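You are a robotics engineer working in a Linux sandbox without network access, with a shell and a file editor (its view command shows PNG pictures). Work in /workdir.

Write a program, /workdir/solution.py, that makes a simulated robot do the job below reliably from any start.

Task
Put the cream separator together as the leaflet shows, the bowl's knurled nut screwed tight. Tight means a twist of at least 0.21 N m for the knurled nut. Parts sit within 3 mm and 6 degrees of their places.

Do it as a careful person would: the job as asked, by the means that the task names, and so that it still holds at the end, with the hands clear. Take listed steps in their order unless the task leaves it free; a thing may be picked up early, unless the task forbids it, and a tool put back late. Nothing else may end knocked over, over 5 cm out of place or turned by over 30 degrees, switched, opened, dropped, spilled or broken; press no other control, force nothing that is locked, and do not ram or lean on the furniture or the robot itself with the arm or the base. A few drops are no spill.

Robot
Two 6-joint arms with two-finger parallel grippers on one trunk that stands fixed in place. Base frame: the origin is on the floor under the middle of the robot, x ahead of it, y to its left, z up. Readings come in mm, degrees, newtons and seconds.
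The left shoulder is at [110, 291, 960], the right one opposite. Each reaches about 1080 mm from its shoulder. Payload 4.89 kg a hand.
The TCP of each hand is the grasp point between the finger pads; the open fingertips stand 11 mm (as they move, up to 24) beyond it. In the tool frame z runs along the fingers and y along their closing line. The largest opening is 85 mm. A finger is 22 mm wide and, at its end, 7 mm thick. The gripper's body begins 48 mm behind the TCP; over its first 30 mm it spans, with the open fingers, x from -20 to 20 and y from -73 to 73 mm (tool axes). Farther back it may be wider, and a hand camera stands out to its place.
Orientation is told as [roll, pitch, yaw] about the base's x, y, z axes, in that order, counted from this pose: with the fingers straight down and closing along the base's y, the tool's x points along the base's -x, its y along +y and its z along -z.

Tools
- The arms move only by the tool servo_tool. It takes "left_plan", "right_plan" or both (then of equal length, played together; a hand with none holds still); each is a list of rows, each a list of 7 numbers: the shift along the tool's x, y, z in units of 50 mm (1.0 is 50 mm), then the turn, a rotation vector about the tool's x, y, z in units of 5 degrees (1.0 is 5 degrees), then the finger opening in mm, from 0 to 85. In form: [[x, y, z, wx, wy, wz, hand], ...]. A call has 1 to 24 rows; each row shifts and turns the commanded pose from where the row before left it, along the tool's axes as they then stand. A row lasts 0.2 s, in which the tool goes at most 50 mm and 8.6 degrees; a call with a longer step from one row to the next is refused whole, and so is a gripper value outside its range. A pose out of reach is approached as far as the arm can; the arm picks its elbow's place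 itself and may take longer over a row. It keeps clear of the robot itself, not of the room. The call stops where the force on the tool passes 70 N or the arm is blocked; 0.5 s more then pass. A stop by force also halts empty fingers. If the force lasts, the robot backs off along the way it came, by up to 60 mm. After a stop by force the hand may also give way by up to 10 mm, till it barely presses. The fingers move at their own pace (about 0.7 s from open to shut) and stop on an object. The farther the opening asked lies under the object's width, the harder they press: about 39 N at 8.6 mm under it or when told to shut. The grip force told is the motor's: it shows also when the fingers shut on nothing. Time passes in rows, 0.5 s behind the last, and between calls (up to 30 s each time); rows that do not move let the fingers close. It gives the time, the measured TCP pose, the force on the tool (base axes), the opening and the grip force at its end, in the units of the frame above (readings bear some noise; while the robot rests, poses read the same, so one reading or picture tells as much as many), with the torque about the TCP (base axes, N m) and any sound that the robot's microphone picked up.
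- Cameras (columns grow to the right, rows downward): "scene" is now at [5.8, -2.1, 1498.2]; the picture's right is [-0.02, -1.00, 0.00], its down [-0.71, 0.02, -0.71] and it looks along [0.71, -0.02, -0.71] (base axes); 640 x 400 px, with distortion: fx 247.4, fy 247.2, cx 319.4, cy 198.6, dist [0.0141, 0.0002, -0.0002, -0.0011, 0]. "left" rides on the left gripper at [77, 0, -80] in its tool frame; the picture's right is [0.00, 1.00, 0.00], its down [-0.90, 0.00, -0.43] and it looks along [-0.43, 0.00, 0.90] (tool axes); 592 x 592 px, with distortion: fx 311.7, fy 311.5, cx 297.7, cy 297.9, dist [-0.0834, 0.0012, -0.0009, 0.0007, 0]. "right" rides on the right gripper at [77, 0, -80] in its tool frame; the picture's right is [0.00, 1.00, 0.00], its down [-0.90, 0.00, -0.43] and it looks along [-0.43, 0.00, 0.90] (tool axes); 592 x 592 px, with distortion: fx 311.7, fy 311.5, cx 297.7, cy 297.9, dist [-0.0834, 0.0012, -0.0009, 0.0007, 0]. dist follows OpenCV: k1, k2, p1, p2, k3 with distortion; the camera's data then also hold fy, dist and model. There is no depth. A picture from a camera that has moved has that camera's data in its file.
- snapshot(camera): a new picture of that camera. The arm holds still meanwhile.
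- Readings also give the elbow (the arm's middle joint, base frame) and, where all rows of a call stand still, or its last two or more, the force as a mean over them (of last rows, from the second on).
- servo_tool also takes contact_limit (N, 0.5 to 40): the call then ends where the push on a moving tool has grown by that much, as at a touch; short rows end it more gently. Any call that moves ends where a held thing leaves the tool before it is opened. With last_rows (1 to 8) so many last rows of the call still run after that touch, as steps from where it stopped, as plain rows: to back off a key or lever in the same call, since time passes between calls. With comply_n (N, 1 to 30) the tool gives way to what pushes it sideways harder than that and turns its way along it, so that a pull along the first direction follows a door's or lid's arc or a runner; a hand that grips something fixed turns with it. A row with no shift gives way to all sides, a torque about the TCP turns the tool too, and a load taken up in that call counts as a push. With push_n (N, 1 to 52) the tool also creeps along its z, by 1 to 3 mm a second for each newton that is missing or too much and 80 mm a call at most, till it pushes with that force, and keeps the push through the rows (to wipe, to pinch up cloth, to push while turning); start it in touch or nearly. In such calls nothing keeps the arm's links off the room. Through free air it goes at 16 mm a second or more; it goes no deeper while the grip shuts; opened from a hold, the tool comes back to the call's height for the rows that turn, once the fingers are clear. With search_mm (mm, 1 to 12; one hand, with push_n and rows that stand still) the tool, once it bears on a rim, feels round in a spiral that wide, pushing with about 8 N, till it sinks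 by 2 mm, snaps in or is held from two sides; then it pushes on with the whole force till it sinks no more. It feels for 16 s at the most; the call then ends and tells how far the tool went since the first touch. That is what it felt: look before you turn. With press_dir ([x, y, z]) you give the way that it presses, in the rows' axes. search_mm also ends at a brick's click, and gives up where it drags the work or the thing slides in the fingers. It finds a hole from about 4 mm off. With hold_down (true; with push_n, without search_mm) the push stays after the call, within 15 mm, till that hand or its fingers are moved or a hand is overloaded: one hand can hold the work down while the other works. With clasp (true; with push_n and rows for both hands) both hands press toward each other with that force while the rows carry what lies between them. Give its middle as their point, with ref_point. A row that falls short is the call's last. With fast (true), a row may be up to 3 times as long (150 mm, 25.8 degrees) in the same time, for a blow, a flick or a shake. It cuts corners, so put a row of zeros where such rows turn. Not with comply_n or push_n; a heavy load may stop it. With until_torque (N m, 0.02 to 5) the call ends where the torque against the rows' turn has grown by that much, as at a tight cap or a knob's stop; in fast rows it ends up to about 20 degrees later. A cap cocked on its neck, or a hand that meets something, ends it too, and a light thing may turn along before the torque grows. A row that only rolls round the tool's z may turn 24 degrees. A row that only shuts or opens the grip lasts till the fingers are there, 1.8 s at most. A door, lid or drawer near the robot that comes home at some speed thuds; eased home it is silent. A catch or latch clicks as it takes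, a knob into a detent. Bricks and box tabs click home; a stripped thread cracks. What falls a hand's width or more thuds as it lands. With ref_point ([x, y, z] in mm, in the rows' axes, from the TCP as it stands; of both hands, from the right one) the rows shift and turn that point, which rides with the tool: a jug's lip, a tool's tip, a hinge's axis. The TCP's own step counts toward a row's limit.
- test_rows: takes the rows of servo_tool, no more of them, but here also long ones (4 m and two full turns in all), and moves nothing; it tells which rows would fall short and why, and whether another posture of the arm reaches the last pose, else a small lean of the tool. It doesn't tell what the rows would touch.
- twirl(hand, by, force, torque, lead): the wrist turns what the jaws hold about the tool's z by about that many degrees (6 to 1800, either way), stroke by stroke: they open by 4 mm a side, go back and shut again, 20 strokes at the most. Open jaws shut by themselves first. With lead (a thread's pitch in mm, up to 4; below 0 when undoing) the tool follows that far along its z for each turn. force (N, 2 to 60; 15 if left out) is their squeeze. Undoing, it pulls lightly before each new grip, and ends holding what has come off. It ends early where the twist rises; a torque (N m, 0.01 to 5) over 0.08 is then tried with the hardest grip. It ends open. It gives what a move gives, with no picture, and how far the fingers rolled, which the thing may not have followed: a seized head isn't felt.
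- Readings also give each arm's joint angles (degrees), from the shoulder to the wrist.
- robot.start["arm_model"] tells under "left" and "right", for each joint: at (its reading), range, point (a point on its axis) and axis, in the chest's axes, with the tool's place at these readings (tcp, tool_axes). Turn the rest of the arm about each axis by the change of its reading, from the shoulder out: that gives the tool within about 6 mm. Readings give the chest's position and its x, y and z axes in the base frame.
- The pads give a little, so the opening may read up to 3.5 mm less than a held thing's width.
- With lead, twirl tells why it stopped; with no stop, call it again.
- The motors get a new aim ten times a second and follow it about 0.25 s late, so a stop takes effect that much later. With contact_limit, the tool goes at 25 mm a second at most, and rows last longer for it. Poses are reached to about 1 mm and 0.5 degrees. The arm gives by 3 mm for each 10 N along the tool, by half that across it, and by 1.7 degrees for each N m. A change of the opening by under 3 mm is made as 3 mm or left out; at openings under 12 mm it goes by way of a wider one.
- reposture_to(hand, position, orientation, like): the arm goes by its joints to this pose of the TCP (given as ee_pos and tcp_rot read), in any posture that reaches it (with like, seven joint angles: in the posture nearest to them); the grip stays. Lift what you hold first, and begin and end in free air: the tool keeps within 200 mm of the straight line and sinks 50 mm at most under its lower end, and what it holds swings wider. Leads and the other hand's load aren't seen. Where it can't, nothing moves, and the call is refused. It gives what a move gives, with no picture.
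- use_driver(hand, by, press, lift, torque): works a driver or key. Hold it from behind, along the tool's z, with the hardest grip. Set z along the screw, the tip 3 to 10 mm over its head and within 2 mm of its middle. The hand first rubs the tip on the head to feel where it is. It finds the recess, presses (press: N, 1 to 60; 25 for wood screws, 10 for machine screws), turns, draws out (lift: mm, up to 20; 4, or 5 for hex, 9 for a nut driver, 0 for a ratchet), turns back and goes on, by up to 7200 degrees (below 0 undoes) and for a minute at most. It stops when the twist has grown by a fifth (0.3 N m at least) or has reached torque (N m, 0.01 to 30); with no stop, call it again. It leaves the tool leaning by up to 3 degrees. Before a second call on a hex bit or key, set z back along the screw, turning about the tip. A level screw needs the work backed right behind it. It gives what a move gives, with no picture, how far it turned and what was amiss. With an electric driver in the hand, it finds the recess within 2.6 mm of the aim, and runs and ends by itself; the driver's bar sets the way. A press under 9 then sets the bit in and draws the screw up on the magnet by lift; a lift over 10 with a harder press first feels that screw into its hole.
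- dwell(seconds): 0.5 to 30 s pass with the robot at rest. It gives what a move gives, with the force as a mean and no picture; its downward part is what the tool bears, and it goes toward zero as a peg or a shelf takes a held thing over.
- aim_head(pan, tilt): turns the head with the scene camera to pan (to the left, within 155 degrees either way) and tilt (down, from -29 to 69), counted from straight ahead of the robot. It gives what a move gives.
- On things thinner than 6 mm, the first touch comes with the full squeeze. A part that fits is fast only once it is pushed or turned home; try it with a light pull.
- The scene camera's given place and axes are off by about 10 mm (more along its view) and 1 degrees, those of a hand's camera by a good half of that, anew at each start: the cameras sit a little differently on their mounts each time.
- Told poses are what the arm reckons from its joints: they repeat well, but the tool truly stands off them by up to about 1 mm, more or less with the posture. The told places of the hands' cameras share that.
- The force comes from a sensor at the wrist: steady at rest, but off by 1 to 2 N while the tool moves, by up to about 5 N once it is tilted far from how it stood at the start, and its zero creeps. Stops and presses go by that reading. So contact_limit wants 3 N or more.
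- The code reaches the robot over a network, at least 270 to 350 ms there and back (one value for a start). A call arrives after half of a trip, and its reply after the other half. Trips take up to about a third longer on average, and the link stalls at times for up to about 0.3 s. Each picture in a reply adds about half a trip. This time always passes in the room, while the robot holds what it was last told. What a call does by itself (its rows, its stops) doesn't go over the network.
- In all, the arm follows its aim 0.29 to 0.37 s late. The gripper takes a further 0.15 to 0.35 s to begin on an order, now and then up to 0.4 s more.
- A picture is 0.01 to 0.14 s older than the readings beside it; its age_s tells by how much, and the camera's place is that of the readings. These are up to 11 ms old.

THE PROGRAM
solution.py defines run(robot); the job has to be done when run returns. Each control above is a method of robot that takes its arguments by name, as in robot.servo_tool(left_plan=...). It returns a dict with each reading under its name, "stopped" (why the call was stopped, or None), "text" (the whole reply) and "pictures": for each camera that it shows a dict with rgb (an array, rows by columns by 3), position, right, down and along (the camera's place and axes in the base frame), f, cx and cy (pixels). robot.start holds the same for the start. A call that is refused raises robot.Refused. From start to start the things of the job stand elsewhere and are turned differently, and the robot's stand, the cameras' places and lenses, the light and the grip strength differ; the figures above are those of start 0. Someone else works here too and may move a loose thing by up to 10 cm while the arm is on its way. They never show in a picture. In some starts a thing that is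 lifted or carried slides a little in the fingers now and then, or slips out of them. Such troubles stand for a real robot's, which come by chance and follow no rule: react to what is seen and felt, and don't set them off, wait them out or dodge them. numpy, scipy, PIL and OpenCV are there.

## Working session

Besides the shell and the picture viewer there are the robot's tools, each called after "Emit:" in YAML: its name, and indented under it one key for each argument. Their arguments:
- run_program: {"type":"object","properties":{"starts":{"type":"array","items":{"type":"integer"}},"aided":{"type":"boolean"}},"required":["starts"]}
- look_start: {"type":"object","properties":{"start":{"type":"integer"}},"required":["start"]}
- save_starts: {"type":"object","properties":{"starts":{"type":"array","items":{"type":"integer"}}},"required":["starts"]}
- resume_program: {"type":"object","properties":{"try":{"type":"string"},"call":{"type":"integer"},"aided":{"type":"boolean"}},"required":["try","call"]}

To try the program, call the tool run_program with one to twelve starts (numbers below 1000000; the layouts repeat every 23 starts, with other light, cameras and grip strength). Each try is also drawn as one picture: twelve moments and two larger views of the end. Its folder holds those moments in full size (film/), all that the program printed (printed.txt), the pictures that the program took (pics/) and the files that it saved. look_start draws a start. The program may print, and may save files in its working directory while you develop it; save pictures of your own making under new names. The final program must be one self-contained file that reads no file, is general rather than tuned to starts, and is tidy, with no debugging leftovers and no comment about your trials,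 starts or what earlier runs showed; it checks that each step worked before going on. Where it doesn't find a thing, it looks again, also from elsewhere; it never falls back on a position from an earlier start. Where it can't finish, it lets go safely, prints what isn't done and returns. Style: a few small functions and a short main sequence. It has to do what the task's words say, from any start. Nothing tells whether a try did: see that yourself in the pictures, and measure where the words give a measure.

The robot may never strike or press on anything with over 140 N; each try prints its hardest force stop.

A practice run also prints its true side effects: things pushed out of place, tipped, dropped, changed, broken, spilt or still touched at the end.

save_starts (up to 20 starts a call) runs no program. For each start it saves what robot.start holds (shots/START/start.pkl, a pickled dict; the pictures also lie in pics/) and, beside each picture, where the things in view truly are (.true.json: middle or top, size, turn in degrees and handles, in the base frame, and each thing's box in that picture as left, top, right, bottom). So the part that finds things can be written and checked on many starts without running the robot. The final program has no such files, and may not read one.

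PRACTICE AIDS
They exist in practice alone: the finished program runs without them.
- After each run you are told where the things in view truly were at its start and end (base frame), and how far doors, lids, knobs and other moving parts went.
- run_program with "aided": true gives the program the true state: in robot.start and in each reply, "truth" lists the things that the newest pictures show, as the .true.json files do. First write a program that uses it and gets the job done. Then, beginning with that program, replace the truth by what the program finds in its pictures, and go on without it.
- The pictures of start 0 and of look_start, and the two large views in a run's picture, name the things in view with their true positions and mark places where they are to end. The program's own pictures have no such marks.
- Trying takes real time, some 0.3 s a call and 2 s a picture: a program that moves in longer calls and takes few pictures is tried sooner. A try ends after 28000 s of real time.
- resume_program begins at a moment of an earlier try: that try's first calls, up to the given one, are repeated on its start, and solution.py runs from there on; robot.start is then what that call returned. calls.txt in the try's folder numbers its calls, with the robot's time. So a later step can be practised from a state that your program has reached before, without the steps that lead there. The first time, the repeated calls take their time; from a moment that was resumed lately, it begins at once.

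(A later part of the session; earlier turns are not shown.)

```bash
cd /workdir; cat src/40_bench.py
```

```text
# ---------------------------------------------------------------- what stands where

@dataclass(eq=False)
class Thing:
    shape: Shape
    pose: Pose

    def __iter__(self):
        return iter((self.shape, self.pose))

    @property
    def middle(self):
        return self.pose.apply(self.shape.height / 2 * UP)

    @property
    def tilt(self):
        return angle_between(self.pose.R[:, 2], UP)

    @property
    def fallen(self):
        """Whether the part lies otherwise than it does at rest on the table."""
        if self.shape is PEG:
            return abs(self.tilt - 87) > 6 or self.pose.p[2] > TABLE + 9
        return self.tilt > 6

    @property
    def skin(self):
        """Points all over the part."""
        return self.pose.apply(np.vstack([self.shape.skin, PIPES.get(self.shape, np.zeros((0, 3)))]))

    def overturn(self):
        self.pose = self.pose @ Pose(self.shape.height * UP, turn([180, 0, 0]))


def best_turn(views, thing, marks, radii=None, screens=(), period=360):
    """The turn at which a row of marks shows the part's colour, and edges at these radii; and how well it does."""
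    shape, pose = thing
    angles = np.arange(0, period, 0.5)
    local = np.array([marks @ turn(angle * UP).T for angle in angles])
    points = pose.apply(local)
    along = unit(points[:, -1:] - points[:, :1])
    votes, counts = np.zeros((2, len(angles)))
    for view in views:
        seen = visible(view, shape, pose, local.reshape(-1, 3), screens).reshape(len(angles), -1)
        right = view.at(view.mask(shape.colour), view.project(points))
        if radii is not None:
            side = radii[:, None] * unit(np.cross(along, view.eye.p - points))
            pixels, normals = view.normals(np.array([points + side, points - side]), along)
            right = (0.4 + 0.6 * right) * alignment(view.at(view.field, pixels), normals).mean(0)
        votes, counts = votes + (seen * right).sum(1), counts + seen.sum(1)
    share = votes / np.maximum(counts, len(marks) * 0.7)
    near = np.arange(-24, 25)
    peak = max(range(len(angles)), key=lambda i: share[(i + near[22:-22]) % len(angles)].sum())
    weights = np.maximum(share[(peak + near) % len(angles)] - 0.5 * share[peak], 0)
    return angles[peak] + 0.5 * near @ weights / max(weights.sum(), 1e-6), share[peak]


def largest(mask, least):
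    """The largest patch of a mask, without what is narrower than least cells."""
    labels = ndimage.label(ndimage.binary_opening(mask, np.ones((least, least))))[0]
    return ((labels == np.bincount(labels[labels > 0], minlength=1).argmax()) & (labels > 0)).astype(np.uint8)


def distance_map(mask):
    """For cells of 5 mm, the distance from the mask; below 0 within it."""
    outside, inside = (cv2.distanceTransform(m, cv2.DIST_L2, 5).clip(0, 400) for m in (1 - mask, mask))
    return 5 * (outside - inside)


def left_end(views):
    """How far the table reaches to the left, where it meets the wall."""
    ys = np.arange(300, 900, 2.0)
    cells = np.stack(np.meshgrid(np.arange(650, 1150, 10.0), ys, [TABLE]), -1)[:, :, 0]
    green = np.any([view.shows(cells) & view.at(view.mask(GREEN), view.project(cells)) for view in views], 0)
    return ys[green.mean(1) > 0.3].max(initial=500)


class Bench:
    """The table, the housing with what is built on it, and the loose parts."""

    def __init__(self, views, centre):
        self.housing = Thing(HOUSING, upright(*centre, TABLE))
        feet = np.vstack([np.array([[98, 0, 6], [101, 0, 6]]) @ turn(a * UP).T for a in (60, 180, 300)])
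        self.facing = (best_turn(views, self.housing, feet, period=120)[0] + 60) % 120 - 60
        self.stack, self.loose, self.stands = [self.housing], [], []
        self.last_seen, self.tried, self.used, self.searches, self.shaken = {}, [], [], 0, False
        self.cells = np.stack(np.meshgrid(np.arange(400, 1400, 5.0), np.arange(-900, 900, 5.0), [TABLE]), -1)[:, :, 0]
        top = largest(self.seen_as(views, GREEN), 5)
        self.inland = -distance_map(cv2.fillConvexPoly(top, cv2.convexHull(cv2.findNonZero(top)), 1))
        self.to_leaflet = self.to_board = self.left_end = None

    def map_board(self):
        """Maps the board and its three rows of three stands from the parts that rest on them."""
        places = np.array([thing.pose.p for thing in self.loose if thing.shape.rest > TABLE])
        steps = [heading(b - a) for a, b in product(places, places) if abs(apart(a, b) - 85) < 5]
        if not steps:
            raise Trouble("the board with the discs is not to be seen")
        axes = turn(np.degrees(np.angle(np.exp(4j * np.radians(steps)).sum())) / 4 * UP)
        board = Pose(axes @ ((places @ axes).min(0) + (places @ axes).max(0)) / 2, axes).at_height(TABLE)
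        self.to_board = np.abs(board.inverse().apply(self.cells)[..., :2]).max(-1) - 125
        grid = [(x, y) for x, y in product((-85, 0, 85), repeat=2) if y or x < 85]
        self.stands = [Thing(STAND, board @ upright(x, y, 0)) for x, y in grid]
        self.stands += [Thing(BAR, board @ upright(x, 0, 0)) for x in range(55, 116, 15)]

    def map_leaflet(self, views):
        """Maps the part of the table that the leaflet stands on and hides."""
        tall = self.seen_as(views, GREY) & ~self.seen_as(views, GREEN)
        self.to_leaflet = distance_map(largest(tall & (self.to_board > 10) & (self.inland > 15), 9))

    @property
    def things(self):
        return self.stack + self.loose

    def missing(self, shape):
        return COUNTS[shape] - sum(thing.shape is shape for thing in self.things)

    def at_hand(self, shape):
        """The loose parts of a shape, the fallen and the nearest to the housing first; none while one is missing."""
        things = [thing for thing in self.loose if thing.shape is shape and not self.missing(shape)]
        return sorted(things, key=lambda thing: (not thing.fallen, apart(thing.pose.p, self.housing.pose.p)))

    def forget(self, thing):
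        self.loose.remove(thing)
        self.last_seen[thing.shape] = thing.middle

    def seated(self, shape):
        return next((thing for thing in self.stack if thing.shape is shape), None)

    def goals(self, seat):
        """The poses in which a part may end on its seat."""
        return [upright(*self.seated(seat.guide).pose.p[:2], seat.height, self.facing + yaw) for yaw in seat.yaws]

    def without(self, thing):
        other = copy(self)
        other.loose, other.tried = [some for some in self.loose if some is not thing], []
        return other

    def ahead_of(self, seat):
        """The bench as it will be when the turn of this part of the tower comes."""
        later = copy(self)
        for earlier in TOWER[:TOWER.index(seat)]:
            if not self.seated(earlier.shape):
                later.stack = later.stack + [Thing(earlier.shape, later.goals(earlier)[0])]
                later.loose = [thing for thing in later.loose if thing.shape is not earlier.shape]
        return later

    def seen_as(self, views, colour):
        """Which cells some view shows in this colour, known parts left aside."""
        return np.any([view.shows(self.cells) & view.at(view.mask(colour) & ~view.covered(self.things),
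                                                        view.project(self.cells)) for view in views], 0)

    def lookup(self, grid, points):
        index = np.round((points[..., :2] - self.cells[0, 0, :2]) / 5).astype(int)
        return grid[index[..., 1].clip(0, grid.shape[0] - 1), index[..., 0].clip(0, grid.shape[1] - 1)]

    def on_stand(self, places):
        return np.any([apart(places, stand.pose.p) < 6 for stand in self.stands], 0)

    def room_for(self, shape, places, level=TABLE):
        """At which places a part can rest at this level, and is not in another's place."""
        free = self.lookup(self.inland, places) > 5
        if self.stands and shape is not PEG:
            free &= self.on_stand(places) if level > TABLE else self.lookup(self.to_board, places) > 0.8 * shape.radius
        for thing in [self.housing] + self.loose:
            if thing.shape is not PEG:
                least = 0.8 * sum(45 if s is TANK else s.radius for s in (thing.shape, shape))
                free &= apart(places, thing.pose.p) > least
        return free

    def screens(self, view, point, but=None):
        """The parts that may stand between the camera and a point."""
        def near(thing):
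            line, offset = (view.eye.p - point)[:2], (thing.pose.p - point)[:2]
            share = np.clip(offset @ line / max(line @ line, 1), 0, 1)
            return np.linalg.norm(offset - share * line) < thing.shape.radius + 60
        return [thing for thing in self.things if thing is not but and thing.shape.height > 40 and near(thing)]

    def refit(self, view, thing, windows=WINDOWS, but=None):
        """A sighting of a thing that rests about where it is thought to."""
        screens = self.screens(view, thing.middle, but or thing)
        if thing.shape is PEG:
            return fit_lying_peg(view, thing.pose, screens)
        seen = fit([view], *thing, (4, 4, 0.3), screens=screens, windows=windows)
        seen.pose = Pose(seen.pose.at_height(thing.pose.p[2]).p, thing.pose.R)
        return seen

    def judge(self, views, thing, unseen=0.0):
        """How well the views agree that a thing is there; its pose is taken from the best of them."""
        seen = [self.refit(view, thing, (3, 1.5)) for view in views if view.shows(thing.middle + 10 * UP)]
        seen = sorted((s for s in seen if s.share > 0.4), key=lambda s: -s.worth)[:2]
        if not seen:
            return unseen
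        thing.pose = seen[0].pose
        return np.mean([s.worth for s in seen]) * (0.8 + 0.1 * len(seen))

    def suspects(self, views, shape, level):
        """What looks like a part at rest at this level, in any of the views."""
        found = []
        for view in views:
            for seen in search(view, shape, view.on_plane(view.centre, TABLE)[0], 400, level, self.missing(shape) + 2,
                               lambda places: self.room_for(shape, places, level)):
                thing = Thing(shape, seen.pose if shape is PEG else upright(*seen.pose.p[:2], level))
                if seen.worth > 0.35 and all(np.linalg.norm(thing.middle - other.middle) > 4 for other in found):
                    found.append(thing)
        return found

    def take_stock(self, views, shapes=COUNTS, least=0.45):
        """Adds the parts that the views show at rest and that are not known yet."""
        for shape in filter(self.missing, shapes):
            levels = {shape.rest, TABLE} if self.stands else {shape.rest}
            found = [(self.judge(views, thing), level, thing)
                     for level in levels for thing in self.suspects(views, shape, level)]
            for worth, level, thing in sorted(found, key=lambda entry: -entry[0]):
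                log('  stock', shape.name, thing.middle, round(worth, 2)) if worth > 0.3 else None #DBG
                if self.missing(shape) and worth > least and self.room_for(shape, thing.middle[None], level)[0]:
                    self.enter(views, thing)

    def enter(self, views, thing):
        """Lists a loose part; a spout only if it shows which way its pipe points."""
        if self.align(views, thing):
            self.loose.append(thing)

    def align(self, views, thing):
        """Turns a spout's x along its pipe; false if the views do not show that."""
        if thing.shape not in PIPES:
            return True
        others = [other for other in self.things if other is not thing and other.shape.radius > 40]
        yaw, share = best_turn(views, thing, PIPES[thing.shape], PIPE_RADII, others)
        log('  pipe', thing.shape.name, round(heading(thing.pose.R[:, 0]), 1), 'by', round(wrap(yaw), 1), round(share, 2)) #DBG
        if share > 0.3:
            thing.pose = thing.pose @ upright(0, 0, 0, yaw)
        return share > 0.3

    def odd_patches(self, view, shape):
        """The mask of what has a part's colour and lies over the table, and is no known thing."""
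        alike = [thing for thing in self.things if shape.colour in (thing.shape.colour, BLACK)]
        known = view.covered(alike) | view.covered([self.housing])
        known &= ~view.covered([thing for thing in self.stack if thing.shape is TANK and shape is PEG], -8)
        pixels = np.r_[np.argwhere(view.mask(shape.colour) & ~known), [(0, 0)]]
        ground = view.on_plane(pixels[:, ::-1], TABLE)
        odd = (self.lookup(self.inland, ground) > 0) & view.shows(ground)
        odd &= self.lookup(self.to_leaflet, ground) > (10 if shape.colour == GREY else -25)
        mask = np.zeros(known.shape, np.uint8)
        mask[tuple(pixels[odd].T)] = 1
        if shape is not SEAL:
            mask = cv2.morphologyEx(mask, cv2.MORPH_OPEN, np.ones((5, 5)))
        for patch in cv2.findContours(cv2.dilate(mask, np.ones((7, 7))), cv2.RETR_EXTERNAL, cv2.CHAIN_APPROX_SIMPLE)[0]:
            if len(patch) > 8:
                cv2.fillConvexPoly(mask, cv2.convexHull(patch), 1)
        return mask > 0, known

    def strays(self, views, shape, near):
        """Places where several views show something that may be this part, the likeliest first."""
        cells = self.cells[::2, ::2, None] + np.arange(6, 330, 12)[:, None] * UP
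        room = np.any([apart(cells, thing.middle) < thing.shape.radius for thing in self.stack], 0)
        room |= cells[..., 2] < TABLE + 2 * shape.radius + 50
        room &= np.minimum(self.lookup(self.inland, cells), self.lookup(self.to_leaflet, cells)) > 0
        ayes, noes = np.zeros((2, room.sum()))
        for view in views:
            shown, pixels = view.shows(cells[room]), view.project(cells[room])
            odd, known = (view.at(mask, pixels) for mask in self.odd_patches(view, shape))
            ayes, noes = ayes + (shown & odd), noes + (shown & ~odd & ~known)
        solid = np.zeros(room.shape, bool)
        solid[room] = (ayes >= 2) & (noes <= ayes / 3)
        labels, count = ndimage.label(solid)
        lumps = [cells[labels == label] for label in range(1, count + 1)]
        lumps = [lump for lump in lumps if len(lump) > min(shape.radius ** 2 * shape.height / 3000, 20) + 1]
        log('  strays', [(l.mean(0).round().tolist(), len(l)) for l in lumps][:9]) #DBG
        lumps.sort(key=lambda lump: (apart(lump.mean(0), near) + 150) / min(len(lump), 2 * shape.radius) ** 0.5)
        return [lump.mean(0) for lump in lumps]

    def off_leaflet(self, points):
        """How far points are in front of the leaflet, which leans back."""
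        return self.lookup(self.to_leaflet, points) + 0.2 * (points[:, 2] - TABLE)

    def clearance(self, points, but=None):
        """The least distance of points from the other parts, the stands, the leaflet and the wall."""
        gaps = [np.maximum(self.off_leaflet(points), points[:, 2] - LEAFLET), self.left_end + 25 - points[:, 1]]
        if but is None or but.skin[:, 2].min() < BOARD - 3:
            gaps.append(np.maximum(self.lookup(self.to_board, points), points[:, 2] - BOARD))
        for thing in self.things + self.stands:
            local = thing.pose.inverse().apply(points)
            if thing is not but:
                gaps.append(thing.shape.distance(local))
            if thing.shape in PIPES:
                offsets = local[:, None] - PIPES[thing.shape]
                gaps.append(np.maximum(np.linalg.norm(offsets[..., :2], axis=2), offsets[..., 2]).min(1) - 10)
        return np.min(gaps)

    def headroom(self, points):
        """How far points may sink and still pass over everything; loose parts may have been moved a little."""
        tops = np.where(self.off_leaflet(points) < 8, LEAFLET, TABLE + 45)
        for thing in self.things:
            skin, middle = thing.skin, thing.middle
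            near = apart(points, middle) < apart(skin, middle).max() + (20 if thing in self.stack else 100)
            tops[near] = np.maximum(tops[near], skin[:, 2].max())
        return (points[:, 2] - tops).min() - 20


# ---------------------------------------------------------------- the first look round

def sight_housing(view, centre, span):
    """The housing in a view whose camera may sit some way off its told place."""
    seen = [s for rise in range(-21, 22, 3) for s in search(view, HOUSING, centre, span, TABLE + rise, most=1)]
    seen = [fit([view], HOUSING, s.pose, (5, 5, 5), (0.3, 0.3, 0)) for s in sorted(seen, key=lambda s: -s.worth)[:4]]
    return best_of(s for s in seen if s.worth > 0.55)


def park(arm, height=1100.0):
    """Takes an arm out of the other's way."""
    aside = arm.reachable(Pose(np.array([500, 480 * arm.sign, max(height, arm.pose.p[2])]), tool_axes(0)))
    if apart(arm.pose.p, aside.p) > 25 or arm.pose.p[2] < height - 10:
        arm.roam(arm.pose.at_height(aside.p[2]), aside)


def view_from(arm, pose):
    arm.opening = 85.0
    arm.roam(pose)
    return arm.look()


def overview(arm, shift=0.0, height=1090.0):
    """Views of this arm's half of the table, the last one toward its middle."""
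    return [view_from(arm, Pose(np.array([x + shift, y * arm.sign + shift, height]), tool_axes(0, lean)))
            for x, y, lean in ((630, 440, 0), (850, 400, 20), (760, 100, 5))]


def view_housing(arm, views):
    """Looks at the housing from several sides, which shows where it is and how the camera sits."""
    for retry in (0, -60, 60):
        seen = sight_housing((overview(arm, retry) if retry else views)[-1], (780, 0), 280)
        if seen is None:
            continue
        bearing = arm.bearing(seen.pose.p) + retry / 3
        above = arm.reachable(Pose(seen.pose.at_height(990).p, tool_axes(bearing)))
        close = [view_from(arm, Pose(above.p - drop * UP, tool_axes(bearing + yaw)))
                 for drop, yaw in ((0, 0), (70, -100), (70, 0), (70, 100))]
        sightings = [(view, HOUSING, s.pose, HOUSING) for view in close if (s := sight_housing(view, seen.pose.p, 30))]
        arm.roam(above)
        if len(sightings) >= 3:
            return close, calibrate(arm, sightings)
    raise Trouble("the housing is not to be seen")


def calibrate_on_parts(arm, bench, views):
    """Finds how the arm's camera sits from all the standing parts that it saw; returns the housing's place."""
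    sightings = [(view, thing, fit([view], *thing, (5, 5, 1), screens=bench.screens(view, thing.pose.p, thing)))
                 for thing in bench.things for view in views if view.arm is arm and thing.shape is not PEG]
    good = [(view, thing.shape, seen.pose, thing) for view, thing, seen in sightings if seen.worth > 0.6]
    return calibrate(arm, good)


def survey(arms):
    """Finds the housing, the loose parts and the fixtures, and calibrates both hand cameras on them."""
    wide, close = [], []
    park(arms[1])
    arms[0].left_limit = left_end([view_from(arms[0], Pose(np.array([630, 320, 1090.0]), tool_axes(0)))]) - 50
    for arm in arms:
        wide += overview(arm)
        views, centre = view_housing(arm, wide)
        close += views
        park(arm)
    bench = Bench(wide + close, centre)
    bench.take_stock(wide + close[::4])
    bench.housing.pose = upright(*np.mean([calibrate_on_parts(arm, bench, wide + close) for arm in arms], 0), TABLE)
    for thing in bench.loose:
        bench.judge(wide + close, thing)
    bench.take_stock(wide + close[::4])
    for arm, shift in product(arms, (50, -50)):
        if any(bench.missing(shape) for shape in COUNTS if shape.rest > TABLE):
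            bench.take_stock(overview(arm, shift))
            park(arm)
    bench.map_board()
    bench.map_leaflet(wide + close)
    bench.left_end = left_end(wide + close)
    arms[0].left_limit = bench.left_end - 30
    log('left end', bench.left_end) #DBG
    return bench
```

```bash
cd /workdir; cat src/50_hands.py
```

```text
# ---------------------------------------------------------------- planning a move

@dataclass
class Grip:
    """The width between the pads, where they bear on a part and how far the fingertips reach past that place."""
    width: float
    height: float
    depth: float
    floor: float
    play: float
    offset: float = 0.0
    roll: float = 0.0
    press: float = 0.0

    def tool(self, yaw, lean, side=0):
        """The tool's pose in the part's frame, with the fingertips no lower than the floor."""
        axes = tool_axes(yaw, lean, -self.roll * side)
        tips = self.height * UP + side * self.offset * towards(yaw + 90) + self.depth * axes[:, 2]
        if self.press and lean:
            tips += 8 * towards(yaw)
        tool = Pose(tips - fingertip(self.width) * axes[:, 2], axes)
        return tool.shifted(max(self.floor - self.lowest(tool), 0) * UP)

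    def lowest(self, tool):
        """The height of the lowest corner of the fingertips."""
        return tool.apply(fingertip(self.width) * UP)[2] - np.abs(tool.R[2, :2]) @ [11, self.width / 2 + 7]


GRIPS = {BASE: Grip(17.6, 62, 14, 35, 20), SEAL: Grip(6, 2, 4.5, -8, 9, 31.8, 15), DISC: Grip(56, 1, 4, -8, 12),
         TOP_DISC: Grip(25, 26, 7, 18, 16), HOOD: Grip(34, 49, 8, 40, 18), NUT: Grip(31.6, 8, 6, 1.5, 14),
         SKIM: Grip(4.5, 55, 5, 45, 10, 60.3), CREAM: Grip(4.8, 42, 7, 28, 12, 60.3),
         CHAMBER: Grip(59.2, 32, 12, 14, 16), FLOAT: Grip(12.8, 25, 7, 17.5, 10),
         TANK: Grip(7.5, 88, 14, 62, 20, 84.6, 13)}
FLAT_GRIPS = {DISC: Grip(56, 1, 1, 3, 6, press=25), SEAL: Grip(6, 2, 1, 3, 10, 31.8, press=10)}
GIRTH_GRIPS = {shape: Grip(2 * shape.radius, height, 8, -np.inf, 15)
               for shape, height in {BASE: 5, DISC: 1, TOP_DISC: 1, HOOD: 11, NUT: 6, FLOAT: 6}.items()}
BOWL_GRIP, PIPE_GRIP = Grip(68, 12, 9, -5, 17), Grip(18.5, 0, 8, -8, 30)
CAMERA_BOX = np.array([(x, y, z) for x, z in ((58, -66), (71, -72), (85, -79), (98, -85), (105, -115))
                       for y in (-24, 0, 24)])
FLANGE, NUT_DOWN, CEILING = 850.0, 906.5, 1250.0
PITCH, TWIST = 1.5, 0.35


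def hull(opening):
    """Points on the outside of the gripper, its camera and the wrist, in the tool's frame."""
    half, tip = opening / 2, fingertip(opening)
    corners = np.array([(11, half, tip), (11, half + 7, tip), (11, half + 9, tip - 20), (13, half + 14, tip - 38),
                        (18, half / 2 + 48, -45), (20, half / 4 + 63, -72), (35, 38, -100), (42, 42, -230)])
    side = np.vstack([np.linspace(a, b, 3 + int(abs(a[2] - b[2]) / 15)) for a, b in zip(corners, corners[1:])])
    body = [side * [a, b, 1] for a, b in product((-1, 0, 1), (-1, 1))] + [side[-12:] * [a, 0, 1] for a in (-1, 1)]
    return np.vstack(body + [CAMERA_BOX, circle(50, -128, 12), list(product((-20, 0, 20), (-25, 0, 25), (-48,)))])


def peg_grasps(peg):
    """The lying peg is taken by its head or, to be laid elsewhere, by its shaft."""
    grips = [(along, Grip(11.5, 0, 4.5, 0, 9, roll=12)) for along in (25, 50, 75)]
    if not peg.fallen:
        grips.append((110, Grip(14.2 if abs(peg.pose.R[2, 0]) > 0.5 else 37.4, 2, 8, 0, 10)))
    for (along, grip), flip, lean, side in product(grips, (0, 180), range(-60, 46, 5), (-1, 0, 1)):
        place = peg.pose.apply(along * UP)
        if grip.roll or not side:
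            tool = replace(grip, floor=TABLE + 1 - place[2]).tool(heading(peg.pose.R[:, 2]) + flip, lean, side)
            yield abs(lean) / 3 + 8 * abs(side), grip, tool.shifted(place)


def head_grasps(peg):
    """A peg that stands up is taken by its head."""
    for yaw, lean in product(range(0, 360, 90), range(-50, 51, 10)):
        grip = Grip(37.4 if yaw % 180 else 14.2, 110, 8, 0, 10)
        yield abs(lean) / 5, grip, peg.pose @ grip.tool(yaw, lean)


def fallen_grasps(thing):
    """A fallen part is taken from any side, where it is usually held or round its widest place."""
    usual, ground = GRIPS[thing.shape], max(thing.skin[:, 2].min(), TABLE)
    ways = [(usual, lean) for lean in (range(-45, 46, 15) if usual.offset else range(-90, 91, 10))]
    if thing.shape in GIRTH_GRIPS:
        ways += [(GIRTH_GRIPS[thing.shape], lean) for lean in range(50, 311, 10)]
    for (grip, lean), side, yaw in product(ways, (-1, 1) if usual.offset else (0,), range(0, 360, 15)):
        tool = thing.pose @ grip.tool(yaw, lean, side)
        sunk = max(ground + 0.5 - grip.lowest(tool), 0)
        if (sunk * np.abs(tool.R[2]) < [7.5, 3, min(grip.depth - 2, 5)]).all():
            cost = angle_between(tool.R[:, 2], -UP) / 3 + 40 * abs(tool.R[2, 1]) + 2 * sunk
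            yield cost, grip, tool.shifted(sunk * UP)


def pipe_grasps(spout):
    """To be laid otherwise, a fallen spout is taken by its pipe."""
    for roll, lean in product(range(0, 360, 15), (0, 15, 30)):
        tool = spout.pose @ Pose(PIPES[spout.shape][2], turn([roll, 0, 0])) @ PIPE_GRIP.tool(180, lean)
        if tool.apply(hull(PIPE_GRIP.width + PIPE_GRIP.play))[:, 2].min() > TABLE + 2:
            yield angle_between(tool.R[:, 2], -UP) / 3, PIPE_GRIP, tool


def standing_grasps(thing):
    """A standing part is taken from above; a thin one that lies flat, with the very tips of the fingers."""
    flat = thing.shape in FLAT_GRIPS and thing.pose.p[2] < BOARD + 4
    grip = (FLAT_GRIPS if flat else GRIPS)[thing.shape]
    leans = (0, 10, 20) if flat else (0, 6, 12, 18, 24, 30, 38, 45)
    for lean, side, yaw in product(leans, (-1, 1) if grip.offset else (0,), range(0, 360, 10)):
        yield lean * (4 if flat else 1), grip, thing.pose @ grip.tool(yaw, lean, side)


def grasps(thing):
    """Ways to take a thing, as (cost, grip, tool pose)."""
    if thing.shape is PEG:
        return peg_grasps(thing) if thing.tilt > 60 else head_grasps(thing)
    return fallen_grasps(thing) if thing.fallen else standing_grasps(thing)


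@dataclass
class Plan:
    """How an arm is to take a thing and bring it to a goal; held is the thing's pose in the tool's frame."""
    arm: Arm
    thing: Thing
    grip: Grip
    held: Pose
    goal: Pose
    cost: float

    def tool(self, pose):
        return pose @ self.held.inverse()

    @property
    def carried(self):
        return Thing(self.thing.shape, self.arm.pose @ self.held)

    @property
    def gripped(self):
        return -3.5 < self.arm.width - self.grip.width < 3


def strain(arm, tool, rise):
    """How awkward a pose is for an arm; infinite where it cannot take it and rise from it."""
    if tool.R[2, 2] > -0.3 or tool.apply(CAMERA_BOX)[:, 2].min() < TABLE + 10 or tool.p[1] * arm.sign < -350:
        return np.inf
    spare = arm.spare(tool.shifted(rise * UP))
    spare = min(spare, arm.spare(tool)) if spare > 3 else spare
    twist = abs(wrap(heading(tool.R[:, 1]) - 90 - arm.bearing(tool.p)))
    return max(20 - spare, 0) + twist / 15 if spare > 3 else np.inf


def crowding(arm, bench, tool, opening, but):
    """How near the hand and the arm come to other things; infinite where they would touch."""
    points, links = hull(opening), arm.links(tool)
    gap = min(bench.clearance(tool.apply(points), but), min(bench.clearance(links), links[:, 2].min() - TABLE) - 55,
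              tool.apply(points[points[:, 2] < -30])[:, 2].min() - TABLE)
    return 2 * max(12 - gap, 0) if gap > 1.5 else np.inf


def rises_clear(arm, bench, tool, load, but):
    """Whether the hand gets past the tower when it rises from here, though the arm has to draw it in."""
    top = max(thing.skin[:, 2].max() for thing in bench.stack) + 80
    return all(bench.clearance(pose.apply(load), but) > 8 for pose in arm.column(tool, tool.p[2] + 60, top)
               if apart(pose.p, tool.p) > 3)


def hindrance(plan, bench, pose):
    """How much other things are in the way of a plan's hand when the thing has this pose."""
    tool, opening = plan.tool(pose), plan.grip.width + plan.grip.play
    cost = crowding(plan.arm, bench, tool, opening, plan.thing)
    load = np.vstack([hull(opening), Thing(plan.thing.shape, plan.held).skin])
    return cost if cost < np.inf and rises_clear(plan.arm, bench, tool, load, plan.thing) else np.inf


def staleness(arm, bench, tool):
    """A way that was tried in vain counts against those like it."""
    return 15 * sum(other is arm and np.linalg.norm(turn_vector(axes.T @ tool.R)) < 25 for other, axes in bench.tried)


def plan_move(arms, bench, thing, goals, rise=45, grasps=grasps):
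    """The easiest way to take a thing and to bring it down from rise mm above one of goals(grip, held)."""
    def ending(goal):
        askew = 0 if thing.shape is PEG else angle_between(goal.R[:, 2], UP)
        return replace(plan, goal=goal, cost=plan.cost + askew + strain(arm, plan.tool(goal), rise))

    lift = 45 if thing.middle[2] < TABLE + 70 else rise
    ways = [(cost + strain(arm, tool, lift), arm, grip, tool) for cost, grip, tool in grasps(thing) for arm in arms]
    best = Plan(None, thing, None, None, None, np.inf)
    for cost, arm, grip, tool in sorted(ways, key=lambda way: way[0]):
        if cost >= best.cost:
            break
        plan = Plan(arm, thing, grip, tool.inverse() @ thing.pose, None, cost + staleness(arm, bench, tool))
        plans = sorted(map(ending, goals(grip, plan.held)), key=lambda some: some.cost)[:6]
        taking = hindrance(plan, bench, thing.pose) if plans and plans[0].cost < best.cost else np.inf
        for plan in plans:
            plan.cost += taking
            if plan.cost < best.cost and apart(plan.goal.p, bench.housing.pose.p) > 50:
                plan.cost += hindrance(plan, bench, plan.goal)
            best = plan if plan.cost < best.cost else best
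    return best if best.arm else None


def plan_seating(arms, bench, thing, seat):
    """A plan that brings a thing to its seat, held from above and so that the camera sees it."""
    def goals(grip, held):
        least, most = (0.48, 0.83) if thing.shape is PEG else (-0.3, 0.72)
        fits = least < -held.R[0, 2] < most and held.R[2, 2] < 0 and not (thing.shape is PEG and grip.roll)
        return bench.goals(seat) if fits else []
    return plan_move(arms, bench, thing, goals, seat.entry + 12 - seat.height)


def resting_places(bench, thing):
    """Poses for a thing on free parts of the table, the roomiest and handiest first."""
    poses = []
    for x, y, yaw in product(range(640, 900, 40), range(-520, 560, 40), range(0, 360, 30)):
        if thing.shape is PEG:
            pose = lying_peg(np.array([x, y]), yaw, abs(thing.pose.R[2, 0]) > 0.5)
        elif yaw == 0 or thing.shape in PIPES:
            pose = upright(x, y, TABLE, yaw)
        else:
            continue
        skin = Thing(thing.shape, pose).skin
        room = min(bench.clearance(skin), bench.lookup(bench.inland, skin).min(),
                   apart(pose.p, bench.housing.pose.p) - 170, *(apart(pose.p, place) - 90 for place in bench.used))
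        if room > 15:
            poses.append((apart(pose.p, thing.pose.p) / 10 - min(room, 70 if thing.fallen else 45), pose))
    return [pose for _, pose in sorted(poses, key=lambda pair: pair[0])]


def lowered(shape, axes, gap):
    """The pose of a part in this attitude with its middle over the origin and its lowest point gap mm high."""
    tipped = Thing(shape, Pose(0 * UP, axes))
    return tipped.pose.shifted((gap - tipped.skin[:, 2].min()) * UP - tipped.middle * [1, 1, 0])


def ways_down(thing, place, held):
    """The poses in which a thing so held may be put down at a place: upright, or else askew, to fall upright."""
    shape, fingers, poses = thing.shape, held.R[2], []
    if shape is PEG:
        return [place, place @ upright(0, 0, 0, 180)]
    tilts = {max(angle_between(fingers, -UP) - lean, 0) for lean in (range(30, 71, 10) if thing.fallen else (90,))}
    for tilt in (tilt for tilt in tilts if tilt < 0.8 * heading([0.42 * shape.height, shape.radius])):
        pose = lowered(shape, turn(tilt * unit(np.cross(fingers, -UP))), 8 * (tilt > 0))
        lift = max(12 - (pose @ held.inverse()).apply(CAMERA_BOX)[:, 2].min(), 0)
        yaws = range(0, 1 if shape in PIPES else 360, 20) if lift < 22 * (tilt > 0) + 1 else ()
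        poses += [place @ upright(0, 0, lift, yaw) @ pose for yaw in yaws]
    return poses


def handy_places(arms, bench, thing, seat):
    """A few places, well apart, from which a thing at rest could be taken to its seat."""
    later, places = bench.ahead_of(seat) if seat in TOWER else bench, []
    for rank, place in enumerate(resting_places(bench, thing)[:400]):
        if len(places) < 12 and all(apart(place.p, other.p) > 80 for other in places):
            onward = plan_seating(arms, later, Thing(thing.shape, place), seat)
            if onward and onward.cost < 25 + rank / 4:
                places.append(place)
                yield place


def plan_setting_down(arms, bench, thing, place):
    return plan_move(arms, bench, thing, lambda grip, held: ways_down(thing, place, held))


def plan_halfway(arms, bench, thing, seat, place):
    """A plan that lays a fallen thing so that it can then be set upright: as it lies or, like a wheel, on its side."""
    def goals(grip, held):
        return [pose for pose in poses if grip.lowest(pose @ held.inverse()) > TABLE]

    shape, others, attitudes = thing.shape, bench.without(thing), [thing.pose.R]
    if shape in (SKIM, CREAM, NUT):
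        attitudes = [turn([0, 20, 0]) @ turn([roll, 0, 0]) for roll in (90, -90)]
    poses = [place @ upright(0, 0, 0, yaw) @ lowered(shape, axes, 1) for axes in attitudes for yaw in range(0, 360, 30)]
    poses = [pose for pose in poses if others.clearance(Thing(shape, pose).skin) > 10]
    while plan := plan_move(arms, bench, thing, goals, grasps=pipe_grasps if shape in PIPES else grasps):
        laid = Thing(shape, plan.goal)
        if plan_seating(arms, others, laid, seat) or plan_setting_down(arms, others, laid, place):
            return plan
        poses = [pose for pose in poses if pose is not plan.goal]
    return None


def plan_shift(arms, bench, thing, seat):
    """A plan that lays a thing where it can be taken for its seat; failing that, where it can be turned over."""
    places = []
    for place in handy_places(arms, bench.without(thing), thing, seat):
        if plan := plan_setting_down(arms, bench, thing, place):
            return plan
        places.append(place)
    plans = (plan_halfway(arms, bench, thing, seat, place) for place in places[:5] if thing.fallen)
    return next(filter(None, plans), None)


def plan_clearing(arms, bench, thing):
    """A plan that shifts the neighbour that keeps the hands from a thing."""
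    def within_grasp(room):
        return plan_move(arms, room, thing, lambda grip, held: [thing.pose])

    near = [other for other in bench.loose if other is not thing and other.shape.rest == TABLE
            and apart(other.skin, thing.middle).min() < 150]
    for other in [] if within_grasp(bench) else sorted(near, key=lambda other: apart(other.middle, thing.middle)):
        if within_grasp(bench.without(other)):
            return plan_shift(arms, bench, other, next(seat for seat in BOWL + TOWER if seat.shape is other.shape))
    return None


def strokes(arm, thing):
    """Short strokes of the shut fingers against a thing: its shift, and the tool's poses from first to last."""
    offsets, ground = thing.skin - thing.middle, np.r_[thing.middle[:2], max(thing.skin[:, 2].min(), TABLE)]
    for lean, twist in product((0, 25, 45, 60), (-90, 0, 90)):
        tool = Pose(0 * UP, tool_axes(arm.bearing(ground), lean) @ turn(twist * UP))
        tool = (tool @ upright(0, 0, -fingertip(0))).shifted(ground + (2 + np.abs(tool.R[2, :2]) @ [11, 7]) * UP)
        for way, side in product(range(0, 360, 20), (-0.6, 0, 0.6)):
            along, across = towards(way), towards(way + 90)
            aside = side * (offsets @ across).max()
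            touch = (offsets @ along)[np.abs(offsets @ across - aside) < 20].min(initial=0)
            yield 35 * along, [tool.shifted(aside * across + (touch + reach) * along) for reach in (-17, 5, 28)]


def plan_nudge(arms, bench, thing):
    """The arm and the stroke that best push a thing out into the open."""
    def scope(shift):
        skin = thing.skin + shift
        room = min(bench.clearance(skin, thing), bench.lookup(bench.inland, skin).min() - 20, 30)
        return 2 * room - abs(skin[:, 0].mean() - 760) / 3

    def effort(arm, stroke):
        return max(strain(arm, tool, 45) for tool in stroke) + staleness(arm, bench, stroke[0])

    ways = [(effort(arm, stroke) - scope(shift), arm, stroke) for arm in arms for shift, stroke in strokes(arm, thing)]
    least, best = np.inf, (None, None)
    for cost, arm, stroke in sorted(ways, key=lambda way: way[0]):
        if cost >= least:
            break
        cost += max(crowding(arm, bench, tool, 0, but) for tool, but in zip(stroke, (None, thing, thing))) / 2
        if cost < least and rises_clear(arm, bench, stroke[0], hull(0), thing):
            least, best = cost, (arm, stroke)
    return best
```

```bash
cd /workdir; cat src/60_work.py
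```

```text
# ---------------------------------------------------------------- moving a part

def clear_height(arm, bench, pose):
    """How low the hand may come down over a pose with the arm, itself and its load still over everything."""
    load, z = hull(arm.opening), CEILING
    if arm.hold:
        load = np.vstack([load, Thing(arm.hold.thing.shape, arm.hold.held).skin])
    while z > pose.p[2]:
        over = arm.reachable(pose.at_height(z))
        links = (arm.links(over)[:, None] + circle(45, -40, 6)).reshape(-1, 3)
        room = bench.headroom(np.vstack([over.apply(load), links]))
        if room < 3:
            return z + min(-room, 50)
        z -= min(room, 50)
    return pose.p[2]


def clear_over(arm, bench, pose):
    return arm.reachable(pose.at_height(clear_height(arm, bench, pose)))


def travel(arm, bench, goal):
    """Goes up, across and down to the goal, as high as is needed to pass over everything."""
    places, way = [arm.pose] + arm.line(arm.pose, goal, 40), []
    heights = [clear_height(arm, bench, pose) for pose in places]
    levels = np.maximum(heights[:-1], heights[1:])
    levels = np.minimum(np.maximum.accumulate(levels), np.maximum.accumulate(levels[::-1])[::-1])
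    for pose, start, end in zip(places, [arm.pose.p[2], *levels], [*levels, heights[-1]]):
        way += arm.column(pose, start, end)
    if not arm.follow(way):
        raise Trouble("the hand lost its load or did not get through")
    descent = arm.column(goal, arm.pose.p[2], goal.p[2]) + [goal]
    if arm.pose.p[2] > goal.p[2] + 3 and not arm.follow(descent, contact_limit=10):
        raise Trouble("the hand lost its load or met something on its way down")


def spot(arm, bench, thing):
    """Takes a close look at a thing; true if it stands as it was thought to."""
    view, before, level = arm.look(), copy(thing), thing.pose.p[2]
    seen = bench.refit(view, thing)
    if seen.worth < 0.6:
        for other in search(view, thing.shape, thing.middle, 15, level, 1):
            pose = other.pose if thing.shape is PEG else Pose(other.pose.at_height(level).p, thing.pose.R)
            seen = best_of([seen, bench.refit(view, Thing(thing.shape, pose), but=thing)])
    log('spot', thing.shape.name, seen.pose.p, seen.pose.p - thing.pose.p, round(seen.match, 2), round(seen.colour, 2), round(seen.share, 2)) #DBG
    if seen.worth < 0.4:
        bench.forget(thing)
        return False
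    thing.pose = seen.pose
    bench.align([view], thing)
    return np.linalg.norm(thing.skin - before.skin, axis=1).max() < 8


def check_hold(plan):
    """Makes sure that the part is still in the hand and notes how it sits there; returns the picture."""
    arm, (shape, pose) = plan.arm, plan.carried
    if not plan.gripped:
        raise Trouble(f"the {shape.name} is not in the hand")
    view, pads = arm.look(), arm.pose @ upright(0, 0, fingertip(plan.grip.width) - plan.grip.depth)
    freedom = ((4, 1, 6), (8, 12, 6)) if plan.grip.offset else ((4, 0.3, 6), (0.5, 12, 0.5))
    seen = hunt(view, shape, pose, *freedom, frame=pads)
    log('hold', shape.name, seen.pose.p - pose.p, turn_vector(seen.pose.R @ pose.R.T), round(seen.match, 2), round(seen.colour, 2), round(seen.share, 2)) #DBG
    if seen.share and seen.match < 0.3:
        raise Trouble(f"the {shape.name} is not seen in the hand")
    plan.held = arm.pose.inverse() @ (Pose(seen.pose.p, pose.R) if shape is SEAL else seen.pose)
    return view


def take(plan, tool):
    """Closes the fingers on the planned thing and lifts it; for a flat one, they first press on the ground."""
    arm, thing, grip = plan.arm, plan.thing, plan.grip
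    arm.settle(tool)
    if grip.press:
        arm.move(tool.shifted(-8 * UP), step=1.0, contact_limit=3)
        arm.send([[0] * 6] * 4, push_n=grip.press, press_dir=(-arm.pose.R[2]).tolist())
    arm.grip(grip.width - 12)
    held = arm.pose.inverse() @ thing.pose
    plan.held = held.shifted([0, plan.held.p[1] - held.p[1], 0])
    arm.hold = plan
    arm.move(arm.pose.shifted((30 + 0.4 * grip.press) * UP), step=6.0)
    if arm.reply["stopped"] or not plan.gripped:
        raise Trouble(f"the {thing.shape.name} did not come up")
    if not thing.fallen:
        check_hold(plan)


def hover(arm, bench, tool, rise):
    """The lowest pose, at least rise mm over the tool's, in which the wide open hand is clear of everything."""
    poses = [arm.reachable(tool.shifted(z * UP)) for z in np.arange(rise, 300, 10)]
    return next((pose for pose in poses if bench.clearance(pose.apply(hull(85))) > 8), poses[0])


def pick(arms, bench, plan):
    """Takes the planned thing; false if it turns out to stand elsewhere."""
    arm, thing, grip = plan.arm, plan.thing, plan.grip
    log('plan', thing.shape.name, arm.side, round(thing.tilt), *arm.yaw_and_lean(plan.tool(thing.pose)), '->', *arm.yaw_and_lean(plan.tool(plan.goal)), plan.goal.p, round(Thing(thing.shape, plan.goal).tilt), 'cost', round(plan.cost), grip.width) #DBG
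    park(arms[arm is arms[0]])
    tool = plan.tool(thing.pose)
    rise = max(thing.skin[:, 2].max() - tool.apply(hull(grip.width))[:, 2].min(), 0) + 8
    arm.opening = 85.0
    bench.tried.append((arm, tool.R))
    travel(arm, bench, hover(arm, bench, tool, rise + 20))
    if not thing.fallen and not spot(arm, bench, thing):
        return False
    tool = plan.tool(thing.pose)
    bench.forget(thing)
    arm.grip(grip.width + grip.play)
    ahead = tool @ upright(0, 0, -35) if thing.fallen else tool.shifted(rise * UP)
    if not arm.move(ahead, tool, step=5.0, contact_limit=5):
        raise Trouble(f"the fingers met something on the way to the {thing.shape.name}")
    take(plan, tool)
    return True


def release(plan, top):
    """Lets go and rises until the fingertips are over this height."""
    arm = plan.arm
    arm.grip(plan.grip.width + plan.grip.play)
    arm.hold = None
    rise = max(top - arm.pose.apply(hull(arm.opening))[:, 2].min(), 0)
    if not arm.move(arm.reachable(arm.pose.shifted((rise + 3) * UP)), step=10.0):
        raise Trouble(f"the hand did not come away from the {plan.thing.shape.name}")
    arm.opening = 85.0
    arm.roam(arm.pose.shifted(30 * UP))
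    arm.grip(85)


def lay_down(bench, plan):
    """Sets the held thing down at the plan's goal; if that is askew, it has to be looked for again."""
    arm, thing = plan.arm, Thing(plan.thing.shape, plan.goal)
    bench.used.append(plan.goal.p)
    travel(arm, bench, arm.reachable(plan.tool(plan.goal).shifted(30 * UP)))
    if not plan.thing.fallen:
        with suppress(Trouble):
            check_hold(plan)
    arm.move(*(plan.tool(plan.goal).shifted(rise * UP) for rise in (22, -4)), step=2.0, contact_limit=3)
    if arm.pose.p[2] > plan.tool(plan.goal).p[2] + 12:
        raise Trouble(f"something is in the way of the {thing.shape.name}")
    bench.loose.append(thing)
    if plan.thing.fallen:
        bench.forget(thing)
    release(plan, thing.skin[:, 2].max())


def nudge(arms, bench, thing):
    """Pushes a thing that cannot be taken where it lies; it then has to be looked for again."""
    arm, stroke = plan_nudge(arms, bench, thing)
    if arm is None:
        bench.forget(thing)
        raise Trouble(f"there is no way to take the {thing.shape.name}")
    log('nudge', thing.shape.name, arm.side, *arm.yaw_and_lean(stroke[0]), stroke[0].p, stroke[-1].p) #DBG
    park(arms[arm is arms[0]])
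    arm.opening = 0.0
    bench.tried.append((arm, stroke[0].R))
    travel(arm, bench, hover(arm, bench, stroke[0], 50))
    bench.forget(thing)
    arm.move(stroke[0].shifted(25 * UP), stroke[0], step=4.0, contact_limit=4)
    if arm.pose.p[2] < stroke[0].p[2] + 12:
        arm.move(stroke[-1].at_height(arm.pose.p[2] + 1), step=4.0, contact_limit=8)
    arm.move(arm.reachable(arm.pose.shifted(60 * UP + 4 * unit(stroke[0].p - stroke[-1].p))), step=10.0)


def aim(bench, plan, seat):
    """Looks at the held part and at what guides it; returns the tool's pose with the part on its seat."""
    view, guide = check_hold(plan), bench.seated(seat.guide)
    seen = fit([view], *guide, (1, 1, 0), screens=[plan.carried] + [t for t in bench.stack if t is not guide])
    log('  guide', guide.shape.name, seen.pose.p - guide.pose.p, round(seen.match, 2), round(seen.share, 2)) #DBG
    centre = seen.pose.p if seen.worth > 0.55 else guide.pose.p
    if seat.guide is not HOUSING and seat.shape is not PEG:
        centre = (centre + bench.housing.pose.p) / 2
    return plan.tool(Pose(np.r_[centre[:2], seat.height], plan.goal.R))


def insert(bench, plan, seat):
    """Lowers the held part until it is home, or as far as the fingers may go."""
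    arm, above = plan.arm, seat.entry - seat.height
    floor = {SEAL: FLANGE if plan.grip.roll else FLANGE + 7, DISC: max(FLANGE, seat.height)}.get(seat.shape, TABLE)
    travel(arm, bench, plan.tool(plan.goal).shifted((above + 10) * UP))
    for attempt in range(4):
        home = aim(bench, plan, seat)
        short = max(floor - home.apply(hull(plan.grip.width))[:, 2].min(), -4)
        deep = home.p[2] + max(short, 0) + (5 if seat.shape is PEG else 2)
        arm.settle(home.shifted((above + 4) * UP))
        if short >= above - 30 or arm.move(home.shifted((max(short, 0) + 8) * UP), step=4.0, contact_limit=5):
            arm.move(home.shifted(short * UP), step=1.5, contact_limit=4)
        if arm.pose.p[2] > deep and attempt and plan.gripped:
            arm.send([[0] * 6] * 3, push_n=6, search_mm=3, press_dir=(-arm.pose.R[2]).tolist())
            arm.move(arm.pose.at_height(home.p[2] + short), step=1.5, contact_limit=4)
        log('put', seat.shape.name, plan.carried.pose.p, 'over seat', round(arm.pose.p[2] - home.p[2], 1), 'short', round(short, 1), arm.force) #DBG
        if not plan.gripped or arm.pose.p[2] <= deep:
            return
        arm.move(arm.pose.at_height(home.p[2] + above + 8), step=6.0)
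    raise Trouble(f"the {seat.shape.name} does not go in")


def sits(bench, thing, seat):
    """Whether a thing is where its seat is; a spout may still be turned a little."""
    goals = bench.goals(seat)
    turned = min(angle_between(thing.pose.R[:, 0], goal.R[:, 0]) for goal in goals)
    placed = apart(thing.pose.p, goals[0].p) < 2.5 and -6 < thing.pose.p[2] - seat.height < 3
    most_tilt = 2.2 if thing.shape in (*LARGE, PEG) else 4.5
    return placed and thing.tilt < most_tilt and turned < (4 if thing.shape is PEG else 15)


def over_seat(arm, bench, seat, yaw):
    """A pose from which the hand's camera sees a seat."""
    place = bench.goals(seat)[0].p + (seat.shape.height + 50) * UP
    return clear_over(arm, bench, Pose(place, tool_axes(arm.bearing(place) + yaw)))


def check_seated(arm, bench, seat, goal):
    """Looks at how the part sits, from more sides if in doubt or if it is the peg, and enters it as seated."""
    shape, views = seat.shape, []
    screens = [thing for thing in bench.stack if thing.shape in (BASE, CHAMBER, TANK)]
    for yaw in (0, 80, -80):
        views.append(view_from(arm, over_seat(arm, bench, seat, yaw)) if yaw else arm.look())
        seen = best_of(fit(views, shape, goal.shifted(z * UP), (1, 1, 3), (2, 2, 3), screens) for z in (0, 3, 6, -3))
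        if shape in LARGE and seen.match < 0.6:
            cocked = [goal @ Pose(3 * UP, turn(5 * towards(way))) for way in range(0, 360, 45)]
            seen = best_of([seen, polish(views, shape, cocked, screens)])
        log('sits', shape.name, seen.pose.p - goal.p, turn_vector(seen.pose.R @ goal.R.T), round(seen.match, 2), round(seen.colour, 2), round(seen.share, 2)) #DBG
        if (yaw or shape is not PEG) and seen.worth > 0.3 and sits(bench, Thing(shape, seen.pose), seat):
            bench.stack.append(Thing(shape, Pose(seen.pose.at_height(seat.height).p, goal.R)))
            return True
    bench.last_seen[shape] = goal.p
    if seen.worth > 0.5:
        bench.enter(views, Thing(shape, seen.pose))
    raise Trouble(f"the {shape.name} does not sit right")


def visit_seat(arms, bench, seat, goal):
    park(arms[0])
    travel(arms[1], bench, over_seat(arms[1], bench, seat, 0))
    return check_seated(arms[1], bench, seat, goal)


def on_pipe(seat, goal, yaw):
    """The tool's pose on a seated spout's pipe that points this way; it leans outward, away from the tank."""
    return upright(*goal.p, yaw) @ PIPE_GRIP.tool(180, 20).shifted(PIPES[seat.shape][5])


def turn_pipe(arm, seat, goal, yaw):
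    """Takes a spout by its pipe and turns it to its goal."""
    way = [on_pipe(seat, goal, angle) for angle in np.linspace(yaw, heading(goal.R[:, 0]), 6)]
    arm.grip(PIPE_GRIP.width + PIPE_GRIP.play)
    if not arm.move(way[0] @ upright(0, 0, -50), way[0], step=5.0, contact_limit=5):
        raise Trouble(f"the fingers met something on the way to the pipe of the {seat.shape.name}")
    arm.grip(PIPE_GRIP.width - 4)
    arm.move(*way, step=3.0, contact_limit=8)
    arm.grip(PIPE_GRIP.width + PIPE_GRIP.play)
    arm.move(arm.pose @ upright(0, 0, -70), step=10.0)


def see_pipe(arm, bench, seat, yaw):
    """Looks at a seated spout from about where its pipe should be; returns which way the pipe points."""
    spout, goal = bench.seated(seat.shape), bench.goals(seat)[0]
    for aside, back in ((0, 70), (-25, 120), (25, 120)):
        arm.opening = 85.0
        travel(arm, bench, arm.reachable(on_pipe(seat, goal, yaw + aside) @ upright(0, 0, -back)))
        if bench.align([arm.look()], spout):
            return heading(spout.pose.R[:, 0])
    raise Trouble(f"the pipe of the {seat.shape.name} is not seen")


def true_pipe(arms, bench, seat):
    """True if a seated spout's pipe is seen to point its way; if not, it is turned, or listed to be fitted anew."""
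    goal, top = bench.goals(seat)[0], bench.stack[-1]
    due = heading(goal.R[:, 0])
    arm, other = arms if due > 0 else arms[::-1]
    park(other)
    error = wrap(see_pipe(arm, bench, seat, due) - due)
    if abs(error) < (3.5 if top.shape is PEG else 2):
        return True
    if top.shape is not seat.shape or sits(bench, top, seat):
        turn_pipe(arm, seat, goal, due + error)
    if top.shape is PEG or top.shape is seat.shape and not sits(bench, top, seat):
        bench.loose.append(bench.stack.pop())
    return False


# ---------------------------------------------------------------- the nut

def hold_bowl(arm, bench):
    """Takes the bowl from the side, so that it cannot spin with the nut."""
    foot, table = bench.seated(BASE).pose.p, copy(bench)
    table.stack = []
    ways = [(abs(lean - 58) + abs(yaw) / 3, BOWL_GRIP.tool(arm.bearing(foot) + yaw, lean).shifted(foot))
            for lean, yaw in product((52, 58, 64), range(-60, 61, 10))]
    tool = min(ways, key=lambda way: way[0] + strain(arm, way[1], 0) + crowding(arm, table, way[1], 85, None))[1]
    log('tighten', arm.side, *arm.yaw_and_lean(tool)) #DBG
    arm.opening = 85.0
    travel(arm, bench, tool @ upright(0, 0, -65))
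    if not arm.move(tool, step=5.0, contact_limit=5):
        raise Trouble("the hand cannot get at the bowl")
    arm.settle(tool)
    arm.grip(BOWL_GRIP.width - 12)
    if abs(arm.width - BOWL_GRIP.width) > 4:
        raise Trouble("the bowl is not in the hand")


def screw_nut(arm, bench):
    """Turns the nut until the wrist feels it tight and the camera sees it down on the hood."""
    def on_nut():
        return Pose(nut.pose.p + (3 + fingertip(GRIPS[NUT].width)) * UP, tool_axes(arm.bearing(nut.pose.p)))

    nut, stiff = bench.seated(NUT), False
    for _ in range(8):
        arm.opening = 85.0
        travel(arm, bench, on_nut().shifted(35 * UP))
        view = arm.look()
        seen = best_of(fit([view], NUT, nut.pose.shifted(z * UP), (1, 1, 3), (2, 2, 0)) for z in range(-3, 5))
        log('nut', seen.pose.p, turn_vector(seen.pose.R @ nut.pose.R.T), round(seen.match, 2), round(seen.worth, 2), stiff) #DBG
        nut.pose = upright(*seen.pose.p) if seen.worth > 0.4 else nut.pose
        if stiff and nut.pose.p[2] < NUT_DOWN:
            return
        arm.grip(GRIPS[NUT].width + 16)
        arm.move(on_nut(), step=5.0, contact_limit=6)
        arm.settle(on_nut())
        height = arm.pose.p[2]
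        if stiff:
            arm.read(arm.robot.twirl(hand=arm.side, by=-120, lead=-PITCH, force=40))
        arm.read(arm.robot.twirl(hand=arm.side, by=840, lead=PITCH, torque=TWIST))
        stiff = "torque" in (arm.reply["stopped"] or "")
        nut.pose = nut.pose.shifted(min(arm.pose.p[2] - height, 0) * UP)
        arm.opening = GRIPS[NUT].width + 20
        arm.move(arm.pose.shifted(20 * UP), step=10.0)
    raise Trouble("the nut does not come tight")


def tighten(arms, bench):
    """One hand holds the bowl while the other screws the nut down."""
    turner, holder = sorted(arms, key=lambda arm: apart(arm.base, bench.housing.pose.p))
    park(turner)
    try:
        hold_bowl(holder, bench)
        screw_nut(turner, bench)
    finally:
        park(turner)
        holder.grip(85)
        holder.move(holder.pose @ upright(0, 0, -65), step=10.0)
        holder.move((holder.pose @ upright(0, 0, -40)).shifted(40 * UP))
    return True
```

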